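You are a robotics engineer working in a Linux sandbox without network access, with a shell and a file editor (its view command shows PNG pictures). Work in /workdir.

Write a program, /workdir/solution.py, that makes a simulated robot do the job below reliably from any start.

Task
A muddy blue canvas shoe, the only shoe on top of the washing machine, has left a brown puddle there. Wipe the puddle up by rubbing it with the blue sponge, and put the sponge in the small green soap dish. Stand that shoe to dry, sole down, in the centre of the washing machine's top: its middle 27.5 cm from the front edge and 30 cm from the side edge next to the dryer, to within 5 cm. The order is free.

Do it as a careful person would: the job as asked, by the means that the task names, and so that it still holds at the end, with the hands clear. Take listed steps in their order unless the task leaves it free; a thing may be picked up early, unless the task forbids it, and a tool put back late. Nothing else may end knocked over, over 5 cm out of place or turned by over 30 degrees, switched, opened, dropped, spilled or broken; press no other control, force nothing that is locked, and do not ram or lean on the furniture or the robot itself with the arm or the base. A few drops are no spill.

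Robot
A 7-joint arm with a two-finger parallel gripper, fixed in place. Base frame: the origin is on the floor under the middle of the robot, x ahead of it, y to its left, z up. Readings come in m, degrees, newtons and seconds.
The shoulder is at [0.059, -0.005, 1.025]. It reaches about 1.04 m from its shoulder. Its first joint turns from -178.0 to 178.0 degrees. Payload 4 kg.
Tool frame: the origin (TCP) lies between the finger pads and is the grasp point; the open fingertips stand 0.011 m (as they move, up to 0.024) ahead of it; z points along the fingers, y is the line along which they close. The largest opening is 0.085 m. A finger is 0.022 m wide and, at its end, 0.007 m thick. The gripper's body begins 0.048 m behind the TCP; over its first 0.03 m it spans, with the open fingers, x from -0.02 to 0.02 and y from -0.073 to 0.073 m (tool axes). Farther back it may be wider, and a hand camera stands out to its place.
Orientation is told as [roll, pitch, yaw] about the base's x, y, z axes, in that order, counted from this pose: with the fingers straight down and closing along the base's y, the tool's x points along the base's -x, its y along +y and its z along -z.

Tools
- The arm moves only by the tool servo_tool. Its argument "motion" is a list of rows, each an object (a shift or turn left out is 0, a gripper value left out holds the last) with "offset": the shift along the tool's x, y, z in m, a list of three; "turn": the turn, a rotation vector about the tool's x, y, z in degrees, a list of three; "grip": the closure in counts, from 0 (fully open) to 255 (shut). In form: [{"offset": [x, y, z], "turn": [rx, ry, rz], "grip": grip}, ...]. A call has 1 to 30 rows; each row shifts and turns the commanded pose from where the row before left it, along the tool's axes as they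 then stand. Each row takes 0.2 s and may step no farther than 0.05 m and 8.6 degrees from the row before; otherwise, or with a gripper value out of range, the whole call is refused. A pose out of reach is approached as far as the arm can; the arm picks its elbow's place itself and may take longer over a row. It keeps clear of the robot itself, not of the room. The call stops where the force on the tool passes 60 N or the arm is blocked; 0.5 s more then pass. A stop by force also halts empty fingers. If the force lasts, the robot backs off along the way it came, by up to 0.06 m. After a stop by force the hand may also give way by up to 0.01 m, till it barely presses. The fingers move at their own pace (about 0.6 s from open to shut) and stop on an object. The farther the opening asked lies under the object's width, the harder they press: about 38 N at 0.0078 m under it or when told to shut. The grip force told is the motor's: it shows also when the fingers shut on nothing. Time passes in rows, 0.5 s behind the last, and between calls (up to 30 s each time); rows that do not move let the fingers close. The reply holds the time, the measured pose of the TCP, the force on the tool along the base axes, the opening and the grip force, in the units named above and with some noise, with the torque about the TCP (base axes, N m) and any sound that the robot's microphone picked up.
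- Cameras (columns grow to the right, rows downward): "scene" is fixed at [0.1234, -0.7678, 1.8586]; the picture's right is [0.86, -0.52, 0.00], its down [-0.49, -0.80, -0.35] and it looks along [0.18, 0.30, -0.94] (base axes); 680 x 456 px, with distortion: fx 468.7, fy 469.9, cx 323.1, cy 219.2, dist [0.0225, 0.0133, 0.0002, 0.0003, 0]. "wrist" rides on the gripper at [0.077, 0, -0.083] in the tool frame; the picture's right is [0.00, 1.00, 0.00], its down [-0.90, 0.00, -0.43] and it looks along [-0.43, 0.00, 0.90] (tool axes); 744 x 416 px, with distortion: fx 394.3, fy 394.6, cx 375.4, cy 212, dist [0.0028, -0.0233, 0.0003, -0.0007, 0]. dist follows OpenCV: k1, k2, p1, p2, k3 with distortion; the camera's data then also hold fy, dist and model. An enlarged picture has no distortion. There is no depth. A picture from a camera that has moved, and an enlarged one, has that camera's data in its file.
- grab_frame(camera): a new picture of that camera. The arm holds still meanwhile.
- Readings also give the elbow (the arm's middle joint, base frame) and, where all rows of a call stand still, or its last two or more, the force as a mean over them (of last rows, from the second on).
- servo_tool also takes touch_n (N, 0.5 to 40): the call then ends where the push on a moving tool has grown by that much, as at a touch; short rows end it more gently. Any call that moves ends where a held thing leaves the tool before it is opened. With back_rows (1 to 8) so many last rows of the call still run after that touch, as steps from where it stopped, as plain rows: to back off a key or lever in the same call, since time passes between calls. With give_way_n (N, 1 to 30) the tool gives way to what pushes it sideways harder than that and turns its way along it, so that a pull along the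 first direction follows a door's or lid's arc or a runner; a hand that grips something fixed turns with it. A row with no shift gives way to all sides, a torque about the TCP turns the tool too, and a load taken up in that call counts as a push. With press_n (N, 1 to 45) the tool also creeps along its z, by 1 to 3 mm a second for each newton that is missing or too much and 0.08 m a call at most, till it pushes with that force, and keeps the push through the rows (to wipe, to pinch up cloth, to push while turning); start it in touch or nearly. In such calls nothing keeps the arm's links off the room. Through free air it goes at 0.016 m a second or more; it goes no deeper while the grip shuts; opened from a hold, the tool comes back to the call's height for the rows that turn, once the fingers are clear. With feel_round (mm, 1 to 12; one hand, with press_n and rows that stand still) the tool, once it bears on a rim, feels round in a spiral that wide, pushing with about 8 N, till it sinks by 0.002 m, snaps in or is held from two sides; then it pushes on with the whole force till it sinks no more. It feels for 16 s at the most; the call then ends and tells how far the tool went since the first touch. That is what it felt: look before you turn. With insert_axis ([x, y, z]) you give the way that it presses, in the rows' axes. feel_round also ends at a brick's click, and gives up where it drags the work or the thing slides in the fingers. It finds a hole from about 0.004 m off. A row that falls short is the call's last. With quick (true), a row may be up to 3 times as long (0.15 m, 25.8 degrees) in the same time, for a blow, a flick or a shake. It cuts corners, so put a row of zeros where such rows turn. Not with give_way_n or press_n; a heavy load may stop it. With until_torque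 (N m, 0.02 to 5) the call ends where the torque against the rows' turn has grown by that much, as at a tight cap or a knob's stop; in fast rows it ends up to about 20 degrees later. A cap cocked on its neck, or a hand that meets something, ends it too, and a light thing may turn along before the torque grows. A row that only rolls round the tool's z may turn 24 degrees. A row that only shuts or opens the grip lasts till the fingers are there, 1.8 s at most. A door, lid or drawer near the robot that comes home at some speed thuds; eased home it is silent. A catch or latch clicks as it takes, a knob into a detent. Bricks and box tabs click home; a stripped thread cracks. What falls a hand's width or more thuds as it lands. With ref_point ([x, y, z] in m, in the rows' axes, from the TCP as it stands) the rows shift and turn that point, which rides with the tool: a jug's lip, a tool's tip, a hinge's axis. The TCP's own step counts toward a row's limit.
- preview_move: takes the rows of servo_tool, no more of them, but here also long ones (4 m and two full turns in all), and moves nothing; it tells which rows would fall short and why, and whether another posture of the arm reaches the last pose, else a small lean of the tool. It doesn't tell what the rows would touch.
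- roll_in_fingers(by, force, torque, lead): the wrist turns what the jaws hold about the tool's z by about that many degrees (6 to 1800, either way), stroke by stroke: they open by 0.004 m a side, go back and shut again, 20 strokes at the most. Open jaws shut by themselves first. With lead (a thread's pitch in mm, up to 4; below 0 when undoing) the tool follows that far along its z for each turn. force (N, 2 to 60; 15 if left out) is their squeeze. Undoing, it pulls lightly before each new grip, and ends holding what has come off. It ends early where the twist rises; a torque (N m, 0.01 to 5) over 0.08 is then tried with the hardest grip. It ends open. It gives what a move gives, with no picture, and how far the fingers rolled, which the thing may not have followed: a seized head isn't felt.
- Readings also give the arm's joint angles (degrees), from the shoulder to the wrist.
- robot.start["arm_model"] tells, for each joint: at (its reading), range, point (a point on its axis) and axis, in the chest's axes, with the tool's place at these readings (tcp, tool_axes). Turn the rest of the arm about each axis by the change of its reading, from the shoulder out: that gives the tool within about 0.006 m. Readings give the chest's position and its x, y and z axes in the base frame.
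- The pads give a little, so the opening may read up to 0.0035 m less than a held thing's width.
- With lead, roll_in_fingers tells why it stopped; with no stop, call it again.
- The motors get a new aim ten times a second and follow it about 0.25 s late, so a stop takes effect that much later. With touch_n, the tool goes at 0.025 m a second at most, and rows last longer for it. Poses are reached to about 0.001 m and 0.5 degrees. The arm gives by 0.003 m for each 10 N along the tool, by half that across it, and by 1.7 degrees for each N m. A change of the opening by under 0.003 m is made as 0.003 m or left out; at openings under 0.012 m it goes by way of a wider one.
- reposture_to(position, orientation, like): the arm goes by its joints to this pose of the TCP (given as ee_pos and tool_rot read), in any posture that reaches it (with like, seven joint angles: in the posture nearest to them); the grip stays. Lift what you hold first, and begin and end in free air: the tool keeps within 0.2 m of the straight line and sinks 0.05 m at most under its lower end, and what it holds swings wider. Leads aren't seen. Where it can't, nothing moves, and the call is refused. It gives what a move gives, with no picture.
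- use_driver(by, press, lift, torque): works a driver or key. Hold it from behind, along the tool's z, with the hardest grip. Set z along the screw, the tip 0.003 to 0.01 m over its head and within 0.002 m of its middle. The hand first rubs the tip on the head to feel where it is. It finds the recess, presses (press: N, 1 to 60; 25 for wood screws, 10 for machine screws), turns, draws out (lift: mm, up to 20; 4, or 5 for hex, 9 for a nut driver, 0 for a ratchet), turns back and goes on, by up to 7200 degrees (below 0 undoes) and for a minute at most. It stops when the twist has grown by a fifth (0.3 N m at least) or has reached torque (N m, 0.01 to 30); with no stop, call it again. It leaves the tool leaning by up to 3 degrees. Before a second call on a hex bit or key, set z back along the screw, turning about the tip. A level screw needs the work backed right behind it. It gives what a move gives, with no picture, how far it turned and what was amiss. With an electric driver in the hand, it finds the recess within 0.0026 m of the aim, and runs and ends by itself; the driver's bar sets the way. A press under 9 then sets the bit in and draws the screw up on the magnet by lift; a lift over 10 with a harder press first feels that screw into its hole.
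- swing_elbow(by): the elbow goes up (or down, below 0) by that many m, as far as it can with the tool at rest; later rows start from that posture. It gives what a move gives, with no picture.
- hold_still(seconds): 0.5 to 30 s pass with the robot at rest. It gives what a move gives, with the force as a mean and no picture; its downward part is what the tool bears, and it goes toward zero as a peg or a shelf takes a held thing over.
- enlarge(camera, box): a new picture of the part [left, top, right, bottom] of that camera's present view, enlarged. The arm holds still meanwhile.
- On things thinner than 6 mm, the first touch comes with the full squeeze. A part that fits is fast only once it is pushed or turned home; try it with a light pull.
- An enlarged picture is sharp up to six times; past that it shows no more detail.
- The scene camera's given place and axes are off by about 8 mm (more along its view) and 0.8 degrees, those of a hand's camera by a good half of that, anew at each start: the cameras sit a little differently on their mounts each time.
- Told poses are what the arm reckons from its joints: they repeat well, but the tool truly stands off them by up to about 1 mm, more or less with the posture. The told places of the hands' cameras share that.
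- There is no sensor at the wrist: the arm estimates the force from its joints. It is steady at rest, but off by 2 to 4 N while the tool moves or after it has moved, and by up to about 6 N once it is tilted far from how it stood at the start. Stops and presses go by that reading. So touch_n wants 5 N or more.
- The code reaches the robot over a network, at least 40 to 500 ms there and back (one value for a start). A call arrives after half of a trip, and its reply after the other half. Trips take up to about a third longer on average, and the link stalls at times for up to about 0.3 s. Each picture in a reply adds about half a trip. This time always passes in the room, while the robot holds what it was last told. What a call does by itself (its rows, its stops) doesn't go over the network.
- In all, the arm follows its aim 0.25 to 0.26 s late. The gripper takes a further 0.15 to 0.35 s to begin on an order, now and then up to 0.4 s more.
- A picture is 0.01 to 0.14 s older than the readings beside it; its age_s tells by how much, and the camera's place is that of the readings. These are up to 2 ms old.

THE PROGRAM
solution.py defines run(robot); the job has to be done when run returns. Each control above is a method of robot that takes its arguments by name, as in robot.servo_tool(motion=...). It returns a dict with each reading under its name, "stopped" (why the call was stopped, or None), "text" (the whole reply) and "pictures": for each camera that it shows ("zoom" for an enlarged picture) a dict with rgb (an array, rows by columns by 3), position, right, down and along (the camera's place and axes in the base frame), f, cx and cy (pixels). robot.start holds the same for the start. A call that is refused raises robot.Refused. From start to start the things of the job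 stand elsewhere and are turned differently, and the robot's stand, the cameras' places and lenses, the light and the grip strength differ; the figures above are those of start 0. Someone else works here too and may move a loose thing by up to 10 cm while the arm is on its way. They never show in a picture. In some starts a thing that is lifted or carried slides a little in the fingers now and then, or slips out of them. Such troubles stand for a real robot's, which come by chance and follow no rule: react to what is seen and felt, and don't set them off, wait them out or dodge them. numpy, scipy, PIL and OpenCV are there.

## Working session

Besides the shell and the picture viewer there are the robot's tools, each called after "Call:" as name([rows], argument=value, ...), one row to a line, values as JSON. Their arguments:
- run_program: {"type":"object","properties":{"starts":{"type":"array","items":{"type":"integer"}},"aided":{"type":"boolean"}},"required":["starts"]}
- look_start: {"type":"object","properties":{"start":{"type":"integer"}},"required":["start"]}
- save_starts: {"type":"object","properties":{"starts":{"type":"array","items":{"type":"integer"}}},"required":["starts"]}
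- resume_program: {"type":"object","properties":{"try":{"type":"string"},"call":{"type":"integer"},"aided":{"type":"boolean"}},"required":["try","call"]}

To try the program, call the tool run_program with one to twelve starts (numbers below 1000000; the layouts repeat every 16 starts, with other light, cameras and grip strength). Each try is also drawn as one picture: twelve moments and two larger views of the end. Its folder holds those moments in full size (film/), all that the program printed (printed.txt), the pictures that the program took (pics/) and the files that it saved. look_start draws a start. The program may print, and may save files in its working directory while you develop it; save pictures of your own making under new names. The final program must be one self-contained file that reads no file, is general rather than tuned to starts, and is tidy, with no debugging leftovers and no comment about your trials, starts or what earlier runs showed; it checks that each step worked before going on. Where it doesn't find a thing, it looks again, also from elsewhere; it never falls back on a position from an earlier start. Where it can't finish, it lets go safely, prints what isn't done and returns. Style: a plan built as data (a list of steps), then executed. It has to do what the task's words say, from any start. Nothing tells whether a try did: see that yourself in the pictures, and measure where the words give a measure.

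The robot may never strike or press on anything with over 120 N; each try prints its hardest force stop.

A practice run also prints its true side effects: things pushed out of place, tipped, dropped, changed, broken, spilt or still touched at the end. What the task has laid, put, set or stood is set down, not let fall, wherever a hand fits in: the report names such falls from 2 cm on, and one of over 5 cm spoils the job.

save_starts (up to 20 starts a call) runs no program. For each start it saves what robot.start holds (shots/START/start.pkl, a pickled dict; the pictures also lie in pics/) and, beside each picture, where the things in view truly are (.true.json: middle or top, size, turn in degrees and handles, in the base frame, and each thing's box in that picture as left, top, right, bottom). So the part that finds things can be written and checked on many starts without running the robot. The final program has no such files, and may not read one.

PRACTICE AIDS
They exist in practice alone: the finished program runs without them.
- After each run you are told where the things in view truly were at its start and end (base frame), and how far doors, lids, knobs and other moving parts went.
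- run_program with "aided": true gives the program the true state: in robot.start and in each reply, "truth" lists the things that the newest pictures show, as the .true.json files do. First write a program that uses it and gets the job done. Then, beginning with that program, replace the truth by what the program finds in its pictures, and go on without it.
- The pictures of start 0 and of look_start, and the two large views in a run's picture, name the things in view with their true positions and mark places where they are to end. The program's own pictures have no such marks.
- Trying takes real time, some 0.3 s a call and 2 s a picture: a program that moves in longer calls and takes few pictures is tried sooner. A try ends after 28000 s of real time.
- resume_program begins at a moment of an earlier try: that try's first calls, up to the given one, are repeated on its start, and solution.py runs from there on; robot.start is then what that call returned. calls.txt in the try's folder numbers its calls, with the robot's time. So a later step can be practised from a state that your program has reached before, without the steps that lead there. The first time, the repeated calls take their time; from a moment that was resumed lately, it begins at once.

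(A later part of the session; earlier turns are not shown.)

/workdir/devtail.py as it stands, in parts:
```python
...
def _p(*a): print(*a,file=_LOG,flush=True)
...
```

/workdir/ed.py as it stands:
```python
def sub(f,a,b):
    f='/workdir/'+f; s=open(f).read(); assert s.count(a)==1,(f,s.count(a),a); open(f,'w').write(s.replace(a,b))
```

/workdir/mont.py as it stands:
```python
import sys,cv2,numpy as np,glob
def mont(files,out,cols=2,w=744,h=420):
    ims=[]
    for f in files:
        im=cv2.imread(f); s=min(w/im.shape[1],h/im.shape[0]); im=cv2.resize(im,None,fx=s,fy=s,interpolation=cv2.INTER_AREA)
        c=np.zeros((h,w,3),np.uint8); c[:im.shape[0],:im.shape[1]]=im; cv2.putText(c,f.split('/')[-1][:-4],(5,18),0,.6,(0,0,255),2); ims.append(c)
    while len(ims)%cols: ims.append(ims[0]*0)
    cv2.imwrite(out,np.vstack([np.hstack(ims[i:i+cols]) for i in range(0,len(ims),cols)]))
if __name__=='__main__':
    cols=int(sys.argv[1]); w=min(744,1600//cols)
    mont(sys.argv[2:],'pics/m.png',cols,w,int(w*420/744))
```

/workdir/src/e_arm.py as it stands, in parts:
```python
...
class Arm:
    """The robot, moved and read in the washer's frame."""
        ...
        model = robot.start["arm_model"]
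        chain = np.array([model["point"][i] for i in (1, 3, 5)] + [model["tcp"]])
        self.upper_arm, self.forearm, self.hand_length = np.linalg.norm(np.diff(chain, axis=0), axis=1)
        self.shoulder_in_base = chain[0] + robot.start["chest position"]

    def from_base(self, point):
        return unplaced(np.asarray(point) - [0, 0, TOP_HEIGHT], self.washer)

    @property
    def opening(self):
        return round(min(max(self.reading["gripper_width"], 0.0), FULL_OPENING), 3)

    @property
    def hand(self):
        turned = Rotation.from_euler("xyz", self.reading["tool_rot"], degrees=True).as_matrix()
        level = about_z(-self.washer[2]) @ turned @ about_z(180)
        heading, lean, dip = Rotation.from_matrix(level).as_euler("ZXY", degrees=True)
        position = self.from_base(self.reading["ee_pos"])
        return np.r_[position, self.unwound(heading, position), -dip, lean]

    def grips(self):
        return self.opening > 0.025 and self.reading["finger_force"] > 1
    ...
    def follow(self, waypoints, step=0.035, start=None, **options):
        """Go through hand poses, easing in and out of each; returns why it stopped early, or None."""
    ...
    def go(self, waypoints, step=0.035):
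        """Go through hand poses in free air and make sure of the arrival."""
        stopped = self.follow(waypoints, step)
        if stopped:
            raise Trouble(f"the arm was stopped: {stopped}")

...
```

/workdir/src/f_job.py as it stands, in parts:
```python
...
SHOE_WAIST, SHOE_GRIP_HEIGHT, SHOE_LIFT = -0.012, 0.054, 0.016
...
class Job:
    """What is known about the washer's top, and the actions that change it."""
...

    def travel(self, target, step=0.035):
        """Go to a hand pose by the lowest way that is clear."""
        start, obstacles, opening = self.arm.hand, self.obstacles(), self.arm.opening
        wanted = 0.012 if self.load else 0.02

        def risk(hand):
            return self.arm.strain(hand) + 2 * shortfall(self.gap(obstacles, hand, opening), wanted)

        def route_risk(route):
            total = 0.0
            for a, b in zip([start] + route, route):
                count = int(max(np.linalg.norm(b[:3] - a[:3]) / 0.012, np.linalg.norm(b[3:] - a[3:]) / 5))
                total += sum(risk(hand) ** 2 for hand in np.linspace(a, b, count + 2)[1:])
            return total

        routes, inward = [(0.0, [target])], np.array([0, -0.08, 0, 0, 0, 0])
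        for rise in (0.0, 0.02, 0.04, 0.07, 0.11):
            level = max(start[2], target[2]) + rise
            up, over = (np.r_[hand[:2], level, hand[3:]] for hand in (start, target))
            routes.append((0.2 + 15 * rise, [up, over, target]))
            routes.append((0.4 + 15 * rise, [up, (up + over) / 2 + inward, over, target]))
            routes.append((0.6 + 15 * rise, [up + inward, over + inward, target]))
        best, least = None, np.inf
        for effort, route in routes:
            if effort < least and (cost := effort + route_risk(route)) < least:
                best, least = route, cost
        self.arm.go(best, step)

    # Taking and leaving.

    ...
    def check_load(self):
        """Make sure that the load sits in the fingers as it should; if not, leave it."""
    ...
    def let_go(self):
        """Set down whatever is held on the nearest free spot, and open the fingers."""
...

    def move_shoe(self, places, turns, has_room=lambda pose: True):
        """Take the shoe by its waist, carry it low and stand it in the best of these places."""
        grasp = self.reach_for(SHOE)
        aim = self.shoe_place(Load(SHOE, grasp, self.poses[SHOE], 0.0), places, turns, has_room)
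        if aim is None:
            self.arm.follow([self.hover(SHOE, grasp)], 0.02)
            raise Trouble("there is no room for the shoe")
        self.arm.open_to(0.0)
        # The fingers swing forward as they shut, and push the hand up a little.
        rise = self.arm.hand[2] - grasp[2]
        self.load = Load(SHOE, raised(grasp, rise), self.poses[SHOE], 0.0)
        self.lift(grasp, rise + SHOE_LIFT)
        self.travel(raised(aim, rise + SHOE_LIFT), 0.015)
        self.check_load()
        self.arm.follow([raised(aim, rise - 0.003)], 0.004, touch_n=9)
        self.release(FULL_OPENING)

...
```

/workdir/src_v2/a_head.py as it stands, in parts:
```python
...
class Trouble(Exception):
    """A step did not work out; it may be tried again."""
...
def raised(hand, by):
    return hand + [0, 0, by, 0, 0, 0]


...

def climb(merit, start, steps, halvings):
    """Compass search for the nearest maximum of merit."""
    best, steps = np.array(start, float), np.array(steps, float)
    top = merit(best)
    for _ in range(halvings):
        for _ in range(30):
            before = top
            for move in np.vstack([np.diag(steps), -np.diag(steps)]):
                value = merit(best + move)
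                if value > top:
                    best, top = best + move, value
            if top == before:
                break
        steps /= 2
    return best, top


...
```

View /workdir/pics/m.png

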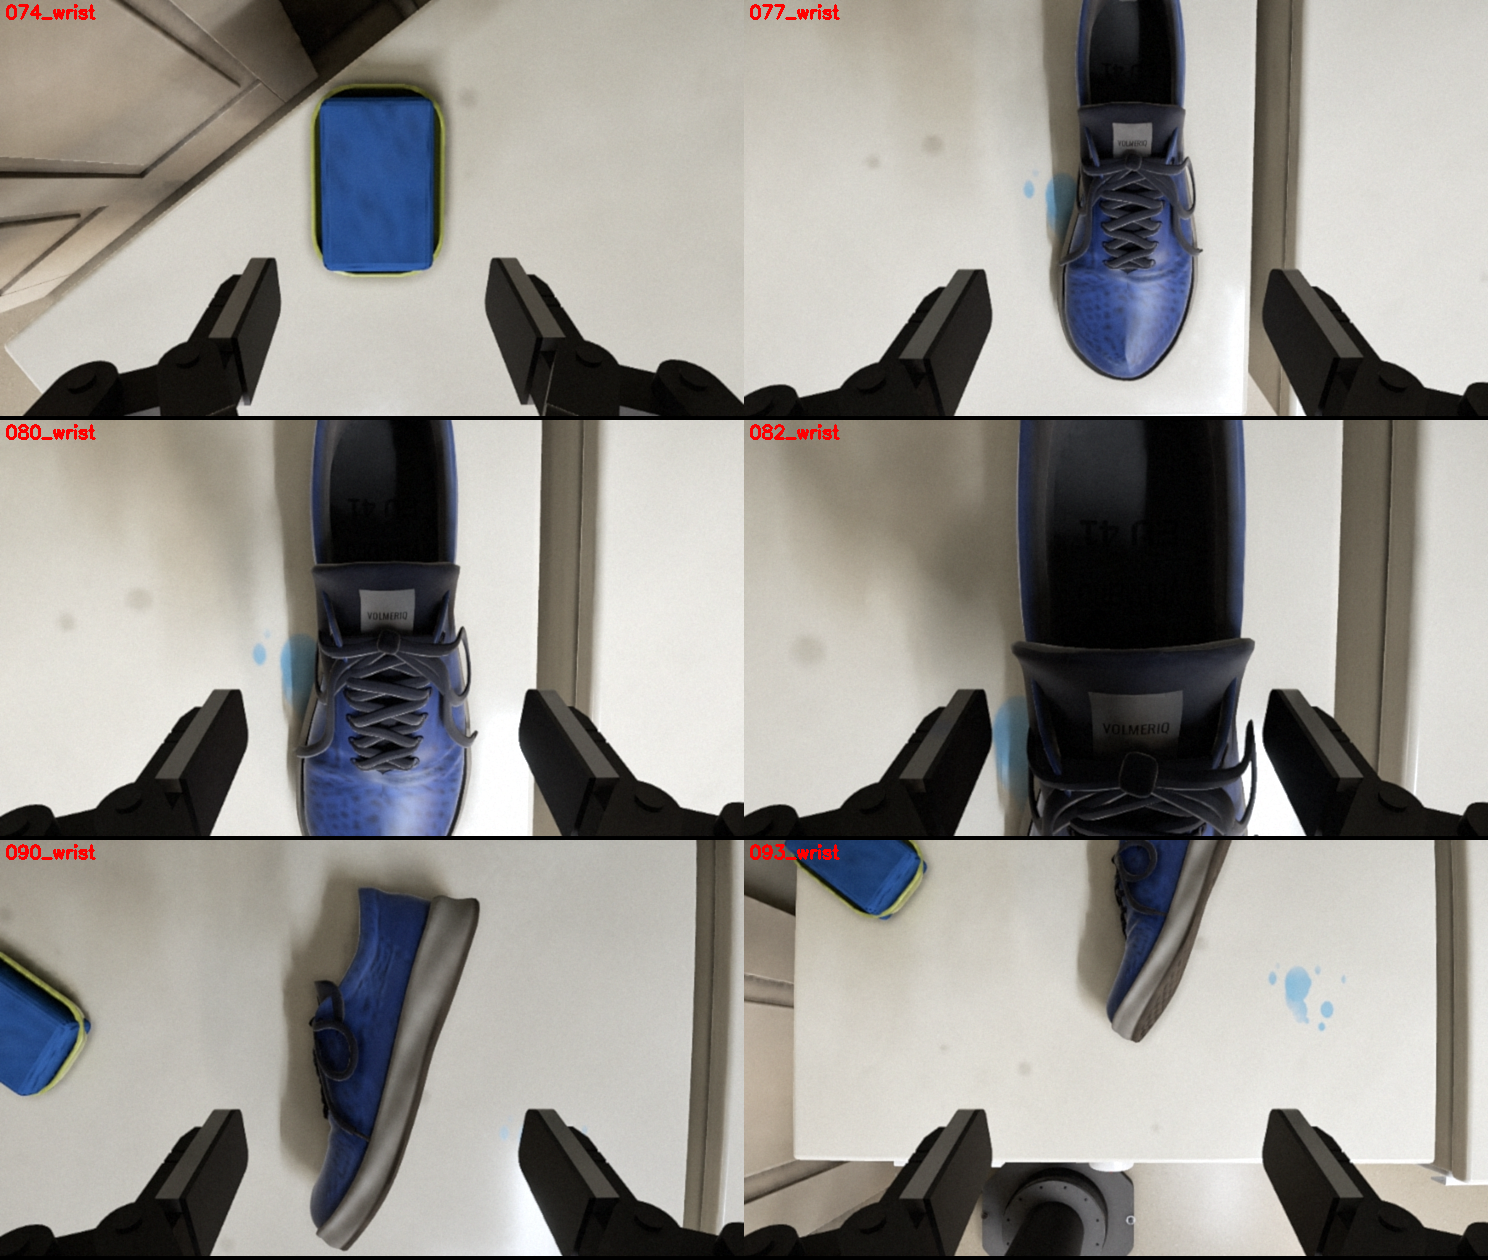

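```bash
cd /workdir && cat src/c_view.py src/d_find.py
```

```text
# ------------------------------------------------------------------------------------ pictures

def filled(mask):
    """The mask without specks and holes."""
    mask = cv2.morphologyEx(mask.astype(np.uint8), cv2.MORPH_CLOSE, np.ones((3, 3), np.uint8))
    mask = cv2.morphologyEx(mask, cv2.MORPH_OPEN, np.ones((3, 3), np.uint8))
    outlines, _ = cv2.findContours(mask, cv2.RETR_EXTERNAL, cv2.CHAIN_APPROX_SIMPLE)
    return cv2.drawContours(mask, outlines, -1, 1, cv2.FILLED).astype(bool)


def convex(mask):
    """The mask with each of its parts made convex."""
    mask = mask.astype(np.uint8)
    for outline in cv2.findContours(mask, cv2.RETR_EXTERNAL, cv2.CHAIN_APPROX_SIMPLE)[0]:
        cv2.fillConvexPoly(mask, cv2.convexHull(outline), 1)
    return mask.astype(bool)


class View:
    """One picture without distortion, its camera in the washer's frame, and its colour classes."""

    def __init__(self, picture, washer, shift=(0.0, 0.0, 0.0)):
        self.lens = np.array([[picture["f"], 0.0, picture["cx"]],
                              [0.0, picture.get("fy", picture["f"]), picture["cy"]],
                              [0.0, 0.0, 1.0]])
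        self.rgb = np.ascontiguousarray(picture["rgb"])
        self.usable = np.ones(self.rgb.shape[:2], np.uint8)
        if "dist" in picture:
            dist = np.asarray(picture["dist"], float)
            self.rgb = cv2.undistort(self.rgb, self.lens, dist)
            self.usable = cv2.erode(cv2.undistort(self.usable, self.lens, dist), None)
        self.usable = self.usable.astype(bool)
        self.axes = np.array([picture[k] for k in ("right", "down", "along")]) @ about_z(washer[2])
        self.origin = unplaced(np.asarray(picture["position"]) - [0, 0, TOP_HEIGHT], washer) + shift
        pixels = np.indices(self.usable.shape)[::-1].reshape(2, -1).T
        self.floor_plan = self.ground(pixels)[:, :2].reshape(*self.usable.shape, 2)
        self.balanced, self.colours = None, {}

    def project(self, points):
        rays = (np.atleast_2d(points) - self.origin) @ (self.lens @ self.axes).T
        return rays[:, :2] / np.maximum(rays[:, 2:], 0.01)

    def ground(self, pixels, z=0.0):
        """Where the rays through these pixels meet the level z."""
        pixels = np.atleast_2d(pixels)
        rays = np.c_[pixels, np.ones(len(pixels))] @ np.linalg.inv(self.lens).T @ self.axes
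        return self.origin + rays * ((z - self.origin[2]) / np.minimum(rays[:, 2:], -1e-3))

    def middle(self):
        """The point at the top's level in the middle of the picture."""
        return self.ground(np.array(self.usable.shape[::-1]) / 2)[0]

    def silhouette(self, pieces, margin=0):
        """The pixels that these convex pieces cover, with a border of margin around the picture."""
        mask = np.zeros(np.add(self.usable.shape, 2 * margin), np.uint8)
        for piece in pieces:
            outline = np.round((self.project(piece) + margin) * 16).astype(np.int32)
            cv2.fillConvexPoly(mask, cv2.convexHull(outline), 1, shift=4)
        return mask

    def hide(self, pieces):
        self.usable &= self.silhouette(pieces) == 0

    def from_above(self, image, pose, size, step):
        """The image laid flat on the top: a square around pose, columns along its x, rows its y."""
        count = int(round(size / step)) + 1
        corner = placed(np.array([[-size / 2, -size / 2, 0.0]]), pose)[0]
        plane = np.c_[about_z(pose[2])[:, :2] * step, corner - self.origin]
        return cv2.warpPerspective(image, self.lens @ self.axes @ plane, (count, count),
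                                   flags=cv2.INTER_LINEAR | cv2.WARP_INVERSE_MAP)

    def classify(self, whites):
        """Sort the pixels by colour, with the lighter pale ones among whites taken as white."""
        smooth = cv2.GaussianBlur(self.rgb.astype(np.float32), (0, 0), 0.8) + 4
        sample = smooth[whites & self.usable & (smooth.min(axis=2) > 0.66 * smooth.max(axis=2))]
        if len(sample) < 500:
            sample = smooth.reshape(-1, 3)
        level = sample.mean(axis=1)
        self.balanced = smooth / np.median(sample[level >= np.median(level)], axis=0)
        hue, saturation, value = cv2.split(cv2.cvtColor(self.balanced, cv2.COLOR_RGB2HSV))

        def tinted(low, high, least):
            return (hue >= low) & (hue < high) & (saturation > least) & self.usable

        self.colours = {
            "sponge": tinted(211, 222, 0.45),
            "canvas": tinted(222, 260, 0.25),
            "dish": tinted(50, 90, 0.28),
            "mud": tinted(5, 45, 0.45),
            "pods": tinted(165, 195, 0.45),
        }
        laces = tinted(222, 290, 0.07) & (value < 0.6)
        self.colours["shoe"] = filled(self.colours["canvas"] | laces | (value < 0.16)) & self.usable
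        return self

    def on_top(self, margin=0.0):
        """The pixels that look at the washer's top."""
        return (abs(self.floor_plan) < [TOP_WIDTH / 2 + margin, TOP_DEPTH / 2 + margin]).all(axis=2)


def edge_templates(step):
    """Weights for the top's side edges and front edge, with plain surface just inside them."""
    x, y = np.meshgrid(np.arange(-0.32, 0.3201, step), np.arange(-0.32, 0.3201, step))

    def edge(depth, extent):
        line = np.exp(-0.5 * (depth / step) ** 2) * extent
        plain = ((depth > 0.012) & (depth < 0.045)) * extent
        return (line / line.sum() - plain / plain.sum()).astype(np.float32)

    sides = 2 * edge(TOP_WIDTH / 2 - abs(x), (y > -TOP_DEPTH / 2) & (y < 0.1))
    front = edge(TOP_DEPTH / 2 + y, abs(x) < TOP_WIDTH / 2)
    inside = (abs(x) < TOP_WIDTH / 2) & (abs(y) < TOP_DEPTH / 2)
    return sides, front, inside.astype(np.float32) * step ** 2


def fit_top(view, centre, reach, yaws, step):
    """The best pose near centre for a top that faces the robot, and how well its edges fit."""
    sides, front, inside = edge_templates(step)
    size = (len(sides) - 1 + 2 * round(reach / step)) * step
    shade = np.log(view.balanced)
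    marks = np.dstack([view.colours[name] for name in ("mud", "dish", "canvas")] + [view.usable])
    best = (None, -np.inf, 0.0)
    for yaw in yaws:
        pose = (centre[0], centre[1], yaw)
        flat = cv2.GaussianBlur(view.from_above(shade, pose, size, step), (0, 0), 0.8)
        *things, seen = cv2.split(view.from_above(marks.astype(np.float32), pose, size, step))
        seen = cv2.erode(seen, None, iterations=2)
        across, along = (np.abs(cv2.Sobel(flat, -1, dx, 1 - dx, scale=0.125)).mean(axis=2)
                         for dx in (1, 0))
        edges = sum(cv2.matchTemplate(seen * np.tanh(np.maximum(a - 2 * b, 0) / 0.02), weights,
                                      cv2.TM_CCORR)
                    for a, b, weights in ((across, along, sides), (along, across, front)))
        score = edges + sum(np.minimum(cv2.matchTemplate(mask, inside, cv2.TM_CCORR) / 0.003, 1) / 2
                            for mask in things)
        y, x = (np.indices(score.shape) - len(score) // 2) * step
        base = unplaced(np.zeros(3), pose)
        score[base[1] - y > -abs(base[0] - x)] = -10
        at = np.unravel_index(score.argmax(), score.shape)
        if score[at] > best[1]:
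            best = (np.r_[placed(np.array([x[at], y[at], 0]), pose)[:2], yaw], score[at], edges[at])
    return best[0], best[2]


def find_washer(picture, shift=(0.0, 0.0, 0.0), near=None):
    """The washer's pose in the base frame, sought in all the picture or near a guess; or None."""
    view = View(picture, (0.0, 0.0, 0.0), shift)
    view.classify(view.usable)
    if near is None:
        middle = view.middle()
        near, _ = fit_top(view, middle, 0.4, direction(middle) - 90 + np.arange(-60, 61, 2), 0.006)
    pose, quality = fit_top(view, near, 0.045, near[2] + np.arange(-3, 3.1, 0.5), 0.003)
    return pose if quality > 0.6 else None


def camera_shift(views):
    """How far the hand camera sits from its told place, in tool axes, by the open fingers' pads.

    views holds (view, hand pose, opening) for pictures with a light ground behind the fingers.
    Where the pads do not stand out, the told place is kept.
    """
    corner = np.radians([20, 45, 70])
    side = np.r_[np.c_[np.linspace(0.007, -0.007, 8), np.full(8, 0.011)],
                 np.c_[-0.008 - 0.003 * np.sin(corner), 0.008 + 0.003 * np.cos(corner)],
                 np.c_[np.full(10, -0.011), np.linspace(0.007, -0.014, 10)]]
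    outward = np.r_[np.tile([0, 1], (8, 1)), np.c_[-np.sin(corner), np.cos(corner)],
                    np.tile([-1, 0], (10, 1))]
    tip_y = np.linspace(0.001, 0.006, 8)

    def outline(opening, grow):
        face = np.insert(side + grow * outward, 1, 0.0, axis=1)
        tip = np.c_[np.full(8, 0.0096 + 0.5 * grow), tip_y, np.full(8, 0.0104 + grow)]
        finger = np.r_[face, tip] + [0, opening / 2, 0]
        return np.r_[finger, finger * [1, -1, 1]]

    def contrast(blur, grow):
        tests = []
        for view, hand, opening in views:
            light = np.clip((view.balanced.max(axis=2) - 0.4) / 0.3, 0, 1)
            tests.append((view, hand_axes(hand), cv2.GaussianBlur(light, (0, 0), blur),
                          in_room(np.r_[outline(opening, grow), outline(opening, -grow)], hand)))

        def merit(shift):
            total = 0.0
            for view, axes, light, points in tests:
                pixels = view.project(points - axes @ shift).astype(np.float32)
                values = cv2.remap(light, pixels[None], None, cv2.INTER_LINEAR).reshape(2, -1)
                total += (values[0] - values[1]).mean() / len(tests)
            return total
        return merit

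    rough = contrast(3.0, 0.0025)
    grid = np.arange(-0.012, 0.0121, 0.003)
    shift = max(map(np.array, product(grid, grid, 1.5 * grid)), key=rough)
    shift, _ = climb(rough, shift, [0.0015] * 3, 2)
    shift, quality = climb(contrast(1.0, 0.001), shift, [0.0008] * 3, 4)
    return shift if quality > 0.35 else np.zeros(3)


class Evidence:
    """What one picture says about one thing that stands at height z."""

    def __init__(self, view, shape, z=0.0):
        self.view, self.shape, self.z = view, shape, z
        own = self.body = view.colours[shape.name]
        if shape is DISH:
            # With the sponge or glare in it, only the rim is green.
            self.body = (convex(own) | filled(own | view.colours["sponge"])) & view.usable
        neutral = [~view.usable, self.body] + [view.colours[name] for name in shape.hidden_by]
        self.votes = np.where(own, 1.0, np.where(np.any(neutral, axis=0), 0.0, -1.0)).astype(np.float32)
        count, labels = cv2.connectedComponents(self.body.astype(np.uint8))
        telling = view.colours["canvas" if shape is SHOE else shape.name] & view.on_top()
        sizes = np.bincount(labels[telling], minlength=count + 1)[1:]
        self.blob = own & (labels == 1 + sizes.argmax()) & (sizes.max() > 60)

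    def merit(self, pose, z=None):
        inside = self.view.silhouette(self.shape.at(pose, self.z if z is None else z))
        return cv2.mean(self.votes, inside)[0] * cv2.countNonZero(inside)

    def compare(self, pose):
        """How well a pose overlaps what shows, and the share of the thing that is in view there."""
        pieces = self.shape.at(pose, self.z)
        inside = self.view.silhouette(pieces).astype(bool)
        union = (self.blob | inside & (self.body | (self.votes < 0))).sum()
        share = (inside & self.view.usable).sum() / max(self.view.silhouette(pieces, 400).sum(), 1)
        return (inside & self.body).sum() / max(union, 1), share

    def rules_out(self, pose):
        """Whether the thing is wanting at this pose, or a good part of it shows elsewhere."""
        overlap, share = self.compare(pose)
        shown = len(patches(self.view, self.blob & self.view.on_top(), 0)) * CELL ** 2 / self.shape.area
        return overlap < 0.68 and max(share, shown) > 0.15

    def best_pose(self, guess=None):
        """The pose that matches the picture, if enough of the thing shows; else None."""
        if not self.blob.any():
            return None
        pixels = np.argwhere(self.blob)[:, ::-1]
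        points = self.view.ground(pixels, self.z + 0.6 * self.shape.height)[:, :2]
        yaw = direction(np.linalg.eigh(np.cov(points.T))[1][:, 1])
        starts = [np.r_[points.mean(axis=0), yaw + turn] for turn in (0, self.shape.period / 2)]
        if guess is not None:
            starts.append(guess)
        fits = [climb(self.merit, start, [0.016, 0.016, 16], 4) for start in starts]
        pose, _ = max(fits, key=lambda fit: fit[1] + self.blue_toe(fit[0]))
        pose, _ = climb(self.merit, pose, [0.001, 0.001, 1], 3)
        overlap, share = self.compare(pose)
        return pose if overlap > 0.78 and share > 0.65 else None

    def blue_toe(self, pose):
        """The shoe's toe is blue all over and its heel is open, which tells its ends apart."""
        if self.shape is not SHOE:
            return 0
        toe = self.view.silhouette([placed(SHOE_TOE, pose)]).astype(bool) & self.view.usable
        return 2 * (toe & self.view.colours["canvas"]).sum() - toe.sum()


def patches(view, mask, least_area):
    """Points on the top, one to a cell, of the patches in mask no smaller than least_area."""
    flat = view.from_above(mask.astype(np.float32), (0, 0, 0), TOP_WIDTH, CELL) > 0.5
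    _, labels, stats, _ = cv2.connectedComponentsWithStats(flat.astype(np.uint8))
    large = flat & (stats[labels, cv2.CC_STAT_AREA] * CELL ** 2 >= least_area)
    return np.argwhere(large)[:, ::-1] * CELL - TOP_WIDTH / 2


def muddy(view):
    """The pixels of thick mud, and those of thin smears: browner than any shadow is."""
    shade = np.log(cv2.GaussianBlur(view.balanced, (0, 0), 1.5))
    brown = shade[..., 0] - shade[..., 2] + 0.3 * np.minimum(shade[..., 1], 0)
    plain = (view.usable & view.on_top(-0.005) & (abs(brown) < 0.1)).astype(np.float32)
    around = cv2.blur(brown * plain, (121, 121)) / np.maximum(cv2.blur(plain, (121, 121)), 1e-3)
    return view.colours["mud"] | (brown - around > 0.06) & (view.rgb.max(axis=2) < 248)


def tub_cloud(pods):
    """Points on the white tub, from the places of the pods that lie in it."""
    around = (pods[:, None] + rounded_ring(0.06, 0.06, 0.005, 0.0)[::2, :2]).reshape(-1, 2)
    outline = cv2.convexHull(around.astype(np.float32))[:, 0]
    return skin(capped([np.c_[outline, np.full(len(outline), z)] for z in (0.0, 0.05)]))
```

```bash
cd /workdir && cat > solution.py <<'EOF'
import numpy as np
def run(robot):
    s = robot.start
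    print({k: v for k, v in s.items() if k not in ("pictures", "arm_model", "text")})
    print(s["text"])
    robot.grab_frame(camera="wrist")
    robot.grab_frame(camera="scene")
EOF
```

```text
(no output)
```

Call:
resume_program(try="runs/023_start5009", call=65, aided=true)

```text
start 5009: the program ran to its end; ended at 142 s after 2 calls; force stops 0; side effects: shoe tipped; shoe is still touched; picture: runs/024_start5009/film.png
truly, at the start (base frame, m): blue sponge middle [0.262, -0.643, 0.865]; soap dish middle [0.51, -0.426, 0.86], turned -173.0 degrees; canvas shoe middle [0.128, -0.665, 0.897], turned 135.0 degrees; washer top top [0.35, -0.59, 0.85], turned -135.0 degrees; washer soap drawer middle [0.341, -0.319, 0.77], slid to 0.0 (shut 0.0, open 0.2); laundry door middle [0.426, 0.123, 1.051], slid to 0.89 (shut 0.0, open 0.895); washer program dial middle [0.149, -0.382, 0.776], turned to -0.0 degrees (shut 0.0, open 315.0)
truly, at the end (base frame, m): blue sponge middle [0.508, -0.426, 0.869]; soap dish middle [0.51, -0.426, 0.86], turned -173.0 degrees; canvas shoe middle [0.284, -0.593, 0.896], turned 115.0 degrees; washer top top [0.35, -0.59, 0.85], turned -135.0 degrees; laundry pod middle [0.351, -0.807, 0.862], turned -47.0 degrees; laundry pod middle [0.313, -0.846, 0.862], turned -47.0 degrees; laundry pod middle [0.387, -0.843, 0.862], turned -46.0 degrees; pod tub middle [0.368, -0.863, 0.875], turned -45.0 degrees; laundry pod middle [0.349, -0.882, 0.862], turned -46.0 degrees; laundry pod middle [0.423, -0.879, 0.862], turned -44.0 degrees; laundry pod middle [0.385, -0.918, 0.862], turned -45.0 degrees; washer program dial middle [0.149, -0.382, 0.776], turned to -0.0 degrees (shut 0.0, open 315.0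); washer soap drawer middle [0.341, -0.319, 0.77], slid to 0.0 (shut 0.0, open 0.2)
truly, parts that move: washer soap drawer slides from 0 (shut) to 200 (open) mm: 0 at the start, 0 to 0 on the way, 0 at the end; laundry door slides from 0 (shut) to 895 (open) mm: 890 at the start, 890 to 890 on the way, 890 at the end; washer program dial turns from 0 (shut) to 315 (open) degrees: -0 at the start, -0 to -0 on the way, -0 at the end; dryer water tank slides from 0 (shut) to 200 (open) mm: 0 at the start, 0 to 0 on the way, 0 at the end
 'blue sponge', 'centre': [0.508, -0.426, 0.869], 'corners': [[0.551, -0.39, 0.867], [0.457, -0.403, 0.871], [0.465, -0.463, 0.871], [0.56, -0.45, 0.871]], 'top_z': 0.884}, {'name': 'soap dish', 'centre': [0.51, -0.426, 0.86], 'size': [0.115, 0.08, 0.02], 'yaw': -173.0, 'tilt': 0, 'foot_top_z': [0.85, 0.87]}, {'name': 'canvas shoe', 'centre': [0.283, -0.593, 0.897], 'size': [0.251, 0.094, 0.094], 'yaw': 115.0, 'tilt': 78, 'foot_top_z': [0.833, 0.962]}, {'name': 'washer top', 'top': [0.35, -0.59, 0.85], 'size': [0.58, 0.53], 'yaw': -135.0}, {'name': 'laundry pod', 'centre': [0.351, -0.807, 0.862], 'size': [0.04, 0.036, 0.017], 'yaw': -47.0, 'tilt': 0, 'foot_top_z': [0.854, 0.871]}, {'name': 'laundry pod', 'centre': [0.313, -0.846, 0.862], 'size': [0.04, 0.036, 0.017], 'yaw': -47.0, 'tilt': 0, 'foot_top_z': [0.854, 0.871]}, {'name': 'laundry pod', 'centre': [0.387, -0.843, 0.862], 'size': [0.04, 0.036, 0.017], 'yaw': -46.0, 'tilt': 0, 'foot_top_z': [0.854, 0.871]}, {'name': 'pod tub', 'centre': [0.368, -0.863, 0.875], 'size': [0.17, 0.13, 0.05], 'yaw': -45.0, 'tilt': 0, 'foot_top_z': [0.85, 0.9]}, {'name': 'laundry pod', 'centre': [0.349, -0.882, 0.862], 'size': [0.04, 0.036, 0.017], 'yaw': -46.0, 'tilt': 0, 'foot_top_z': [0.854, 0.871]},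 {'name': 'laundry pod', 'centre': [0.423, -0.879, 0.862], 'size': [0.04, 0.036, 0.017], 'yaw': -44.0, 'tilt': 0, 'foot_top_z': [0.854, 0.871]}, {'name': 'laundry pod', 'centre': [0.385, -0.918, 0.862], 'size': [0.04, 0.036, 0.017], 'yaw': -45.0, 'tilt': 0, 'foot_top_z': [0.854, 0.871]}, {'name': 'washer program dial', 'centre': [0.149, -0.382, 0.776], 'handles': [[0.148, -0.381, 0.776]], 'moves': 'turns', 'axis': [0.71, -0.71, 0.0], 'pivot': [0.156, -0.39, 0.776], 'now': -0.0, 'shut_open': [0.0, 315.0]}, {'name': 'washer soap drawer', 'centre': [0.341, -0.319, 0.77], 'handles': [[0.27, -0.242, 0.751]], 'moves': 'slides', 'axis': [-0.71, 0.71, 0.0], 'now': 0.0, 'shut_open': [0.0, 0.2]}]}
time_s: 142.0
ee_pos: [0.3161, -0.6145, 0.9461]
tool_rot: [2.9, 21.0, 133.9]
contact_force: [-1.2, 4.1, 9.3]
wrist_torque: [-1.12, 0.53, -0.26]
gripper_width: 0.0108
finger_force: 36.5
joint angles: [-64.6, 39.2, 10.2, 73.0, -16.7, 48.9, 33.6]
elbow: [0.169, -0.2429, 1.3501]
joints allow a turn about the tool's z of: [230.0, -190.0]
chest position: [-0.0002, 0.0002, 1.0248]
chest axes: [[1.0, 0.0, 0.0002], [0.0, 1.0, -0.0003], [-0.0002, 0.0003, 1.0]]
stopped in row 17: the held thing left the tool; the commanded pose is now the measured one
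```

```bash
cd /workdir && ls runs/024_start5009/pics runs/024_start5009/film; python mont.py 2 $(ls runs/024_start5009/pics/*.png | tail -4)
```

```text
runs/024_start5009/film:
00_0s.png
01_12s.png
02_23s.png
03_35s.png
04_50s.png
05_62s.png
06_80s.png
07_92s.png
08_106s.png
09_121s.png
10_138s.png
11_142s.png

runs/024_start5009/pics:
088_wrist.json
088_wrist.png
089_scene.json
089_scene.png
```

View /workdir/pics/m.png

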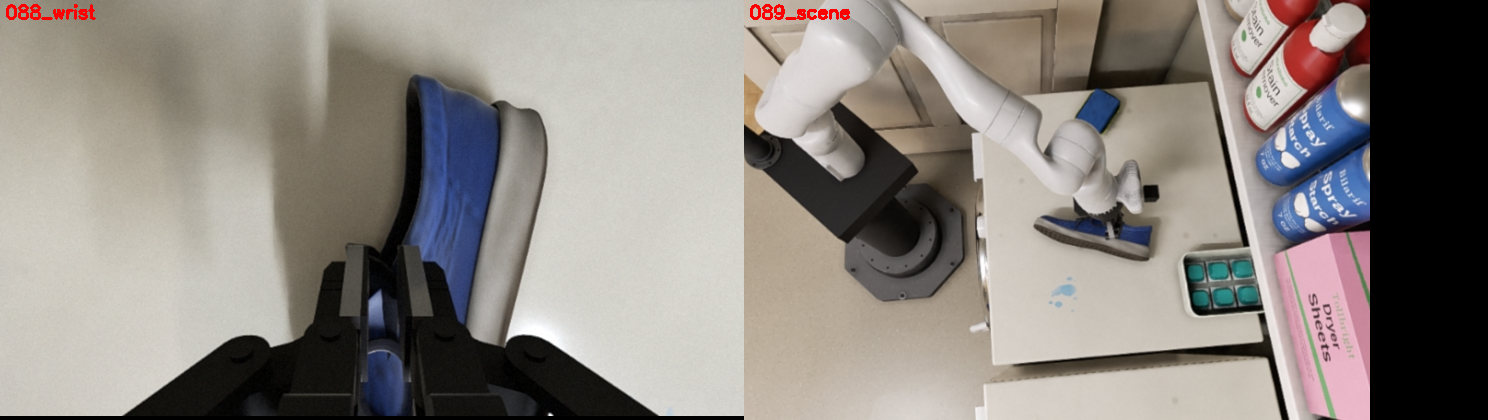

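```bash
cd /workdir && cat src/a_head.py src/b_shapes.py src/c_view.py src/d_find.py src/e_arm.py > base.txt && cat base.txt - > solution.py <<'EOF'
np.set_printoptions(precision=4,suppress=True,linewidth=200)
def shoe(r):
    for t in r.get('truth',[]):
        if t['name']=='canvas shoe': return t['centre'],t['yaw'],t['tilt']
def run(robot):
    class R: pass
    s=robot.start
    arm=Arm.__new__(Arm); arm.robot=robot; arm.reading=s; arm.washer=np.array([0.35,-0.59,-135.0]); arm.shoulder_in_base=np.array([0.059,-0.005,1.025])
    def show(r): print(r['time_s'],arm.hand.round(3),r['contact_force'],r['wrist_torque'],r['gripper_width'],r['finger_force'],shoe(r),r['stopped'] or '')
    show(s)
    h0=arm.hand; goal=h0.copy(); goal[:2]=[0,0]
    for h in np.linspace(h0,goal,15)[1:]:
        st=arm.follow([h],0.008); show(arm.reading)
        if st: break
EOF
```

```text
(no output)
```

Call:
resume_program(try="runs/023_start5009", call=64, aided=true)

```text
start 5009: the program ran to its end; ended at 157 s after 14 calls; force stops 0; side effects: shoe is still touched; picture: runs/025_start5009/film.png
truly, at the start (base frame, m): blue sponge middle [0.262, -0.643, 0.865]; soap dish middle [0.51, -0.426, 0.86], turned -173.0 degrees; canvas shoe middle [0.128, -0.665, 0.897], turned 135.0 degrees; washer top top [0.35, -0.59, 0.85], turned -135.0 degrees; washer soap drawer middle [0.341, -0.319, 0.77], slid to 0.0 (shut 0.0, open 0.2); laundry door middle [0.426, 0.123, 1.051], slid to 0.89 (shut 0.0, open 0.895); washer program dial middle [0.149, -0.382, 0.776], turned to -0.0 degrees (shut 0.0, open 315.0)
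truly, at the end (base frame, m): blue sponge middle [0.508, -0.426, 0.869]; soap dish middle [0.51, -0.426, 0.86], turned -173.0 degrees; canvas shoe middle [0.34, -0.576, 0.896], turned 132.0 degrees; laundry pod middle [0.351, -0.807, 0.862], turned -47.0 degrees; laundry pod middle [0.387, -0.843, 0.862], turned -46.0 degrees; laundry pod middle [0.313, -0.846, 0.862], turned -47.0 degrees; pod tub middle [0.368, -0.863, 0.875], turned -45.0 degrees; laundry pod middle [0.349, -0.882, 0.862], turned -46.0 degrees; laundry pod middle [0.423, -0.879, 0.862], turned -44.0 degrees; washer soap drawer middle [0.341, -0.319, 0.77], slid to 0.0 (shut 0.0, open 0.2); washer program dial middle [0.149, -0.382, 0.776], turned to -0.0 degrees (shut 0.0, open 315.0); laundry pod middle [0.385, -0.918, 0.862], turned -45.0 degrees
truly, parts that move: washer soap drawer slides from 0 (shut) to 200 (open) mm: 0 at the start, 0 to 0 on the way, 0 at the end; laundry door slides from 0 (shut) to 895 (open) mm: 890 at the start, 890 to 890 on the way, 890 at the end; washer program dial turns from 0 (shut) to 315 (open) degrees: -0 at the start, -0 to -0 on the way, -0 at the end; dryer water tank slides from 0 (shut) to 200 (open) mm: 0 at the start, 0 to 0 on the way, 0 at the end
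137.6 [ 0.209 -0.092  0.075 89.234 20.     0.094] [1.7, 1.8, -2.4] [-0.34, 0.09, -0.15] 0.0348 32.8 ([0.131, -0.662, 0.912], 134.0, 5) 
139.3 [ 0.194 -0.086  0.076 89.168 20.     0.188] [-0.3, 1.9, -2.2] [-0.3, -0.16, -0.05] 0.0336 36.9 ([0.146, -0.657, 0.908], 134.0, 8) 
141.2 [ 0.179 -0.079  0.075 89.234 19.9    0.094] [0.5, 1.2, -0.1] [-0.2, -0.05, -0.07] 0.0336 36.6 ([0.16, -0.65, 0.907], 134.0, 8) 
142.6 [ 0.163 -0.072  0.075 89.238 20.2    0.375] [1.6, 1.7, -1.4] [-0.34, 0.16, -0.12] 0.0336 37.1 ([0.177, -0.645, 0.907], 134.0, 8) 
143.8 [ 0.149 -0.066  0.075 89.231 20.3   -0.188] [1.0, 1.7, -2.5] [-0.29, -0.08, -0.08] 0.0336 37.4 ([0.191, -0.639, 0.908], 134.0, 8) 
145.0 [ 0.136 -0.06   0.078 88.998 19.9   -0.282] [-1.2, 2.3, 2.7] [-0.44, -0.1, -0.16] 0.036 35.7 ([0.205, -0.636, 0.897], 134.0, 1) 
146.4 [ 0.124 -0.054  0.081 89.194 20.101 -0.563] [-6.5, -1.2, 10.2] [-0.42, -0.13, -0.09] 0.0339 36.6 ([0.216, -0.631, 0.898], 134.0, 3) 
147.8 [ 0.107 -0.046  0.081 89.035 20.3    0.094] [-7.6, -2.1, 13.5] [-0.29, 0.0, -0.06] 0.0339 36.2 ([0.233, -0.624, 0.898], 134.0, 3) 
149.2 [ 0.093 -0.04   0.081 88.895 20.4   -0.281] [-10.2, -1.5, 20.5] [-0.37, 0.23, -0.22] 0.0339 36.2 ([0.247, -0.618, 0.898], 134.0, 3) 
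150.6 [ 0.077 -0.033  0.079 89.095 20.001 -0.564] [-12.4, -2.7, 24.4] [-0.3, 0.29, -0.09] 0.0339 36.6 ([0.263, -0.612, 0.898], 133.0, 3) 
152.0 [ 0.059 -0.026  0.076 89.493 20.201 -0.563] [-12.3, 0.7, 25.5] [-0.86, 0.82, 0.15] 0.0336 36.3 ([0.281, -0.603, 0.896], 133.0, 3) 
153.2 [ 0.046 -0.02   0.075 89.135 19.8    0.376] [-12.9, -2.6, 23.1] [-0.44, 0.39, -0.16] 0.0345 37.0 ([0.293, -0.597, 0.896], 132.0, 4) 
154.4 [ 0.029 -0.013  0.074 89.107 19.804  1.129] [-12.3, -1.7, 21.2] [-0.63, 0.27, -0.16] 0.0351 37.5 ([0.311, -0.589, 0.897], 131.0, 4) 
155.6 [ 0.013 -0.007  0.073 89.266 19.9   -0.094] [-9.6, 0.3, 20.2] [-0.61, 0.57, -0.11] 0.0351 36.6 ([0.326, -0.582, 0.896], 132.0, 4) 
156.8 [-0.001 -0.001  0.072 89.536 19.9    0.376] [-8.1, -0.3, 15.7] [-0.69, 0.61, 0.1] 0.0357 36.5 ([0.34, -0.576, 0.896], 132.0, 3)
```

```bash
cd /workdir && cp -r src src_v3 && python - <<'EOF'
from ed import sub
sub('src/f_job.py','''    def travel(self, target, step=0.035):
        """Go to a hand pose by the lowest way that is clear."""
''','''    def route_to(self, target):
        """The hand poses of the lowest way to target that is clear."""
''')
sub('src/f_job.py','''        self.arm.go(best, step)

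''','''        return best

    def travel(self, target, step=0.035):
        self.arm.go(self.route_to(target), step)

''')
sub('src/f_job.py','''            total = 0.0
            for a, b in zip([start] + route, route):
                count = int(max(np.linalg.norm(b[:3] - a[:3]) / 0.012, np.linalg.norm(b[3:] - a[3:]) / 5))
                total += sum(risk(hand) ** 2 for hand in np.linspace(a, b, count + 2)[1:])
            return total
''','''            return sum(risk(hand) ** 2 for hand in stages([start] + route, 0.012, 5))
''')
sub('src/a_head.py','''def climb(merit''','''def stages(route, shift, turn):
    """Hand poses along a route, after its first, no farther apart than shift and turn."""
    for a, b in zip(route, route[1:]):
        count = int(max(np.linalg.norm(b[:3] - a[:3]) / shift, np.linalg.norm(b[3:] - a[3:]) / turn))
        yield from np.linspace(a, b, count + 2)[1:]


def climb(merit''')
sub('src/e_arm.py','''    @property
    def hand(self):''','''    @property
    def force(self):
        return np.array(self.reading["contact_force"])

    @property
    def hand(self):''')
sub('src/f_job.py','''    def move_shoe(self, places''','''    def carry_shoe(self, target):
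        """Go in short stages and feel after each: a shoe that slips and is dragged falls over."""
        arm = self.arm
        here, opening, force = arm.hand, arm.opening, arm.force
        for stage in stages([here] + self.route_to(target), 0.015, 8):
            stopped = arm.follow([stage], 0.008, start=here)
            if stopped or abs(arm.opening - opening) > 0.0035 or np.linalg.norm(arm.force - force) > 7:
                self.let_go()
                raise Trouble("the shoe has slipped or met something")
            here = stage

    def move_shoe(self, places''')
sub('src/f_job.py','''        self.travel(raised(aim, rise + SHOE_LIFT), 0.015)
        self.check_load()
''','''        self.carry_shoe(raised(aim, rise + SHOE_LIFT))
''')
EOF
cat > pC.py <<'EOF'

_cs=Job.carry_shoe
def _carry(self,target):
    arm=self.arm; f0,o0,h0=arm.force,arm.reading['gripper_width'],arm.hand; rec=[]
    _f=arm.follow
    def f(w,*a,**k):
        r=_f(w,*a,**k)
        if 'start' in k: rec.append(np.r_[arm.force-f0,np.linalg.norm(arm.force-f0),(arm.reading['gripper_width']-o0)*1e3,(arm.hand[2]-w[-1][2])*1e3])
        return r
    arm.follow=f
    try: _cs(self,target)
    finally:
        del arm.follow
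        rec=np.array(rec); _p('   CARRY n',len(rec),'w0',o0,'f0',f0,'min',rec.min(0).round(1),'max',rec.max(0).round(1),'last',rec[-1].round(1))
Job.carry_shoe=_carry
EOF
./build.sh dev pC.py; cat summ.sh
```

```text
1381 solution.py
#!/bin/bash
# short digest of the dev logs of one run
for d in runs/$1_*; do echo "#### $d  $(grep -c . $d/calls.txt) calls: $(grep '^== ' $d/log.txt | grep -v TROUBLE | awk '{printf "%s-%s ", $2,$4}')"; grep -E "TROUBLE|OUT|held False|left the tool|sound|thud|blocked|passed|short" $d/log.txt | cut -c1-250; grep -E "stain" $d/log.txt | tr '\n' ' '; grep calib $d/log.txt | cut -c14-90; done
```

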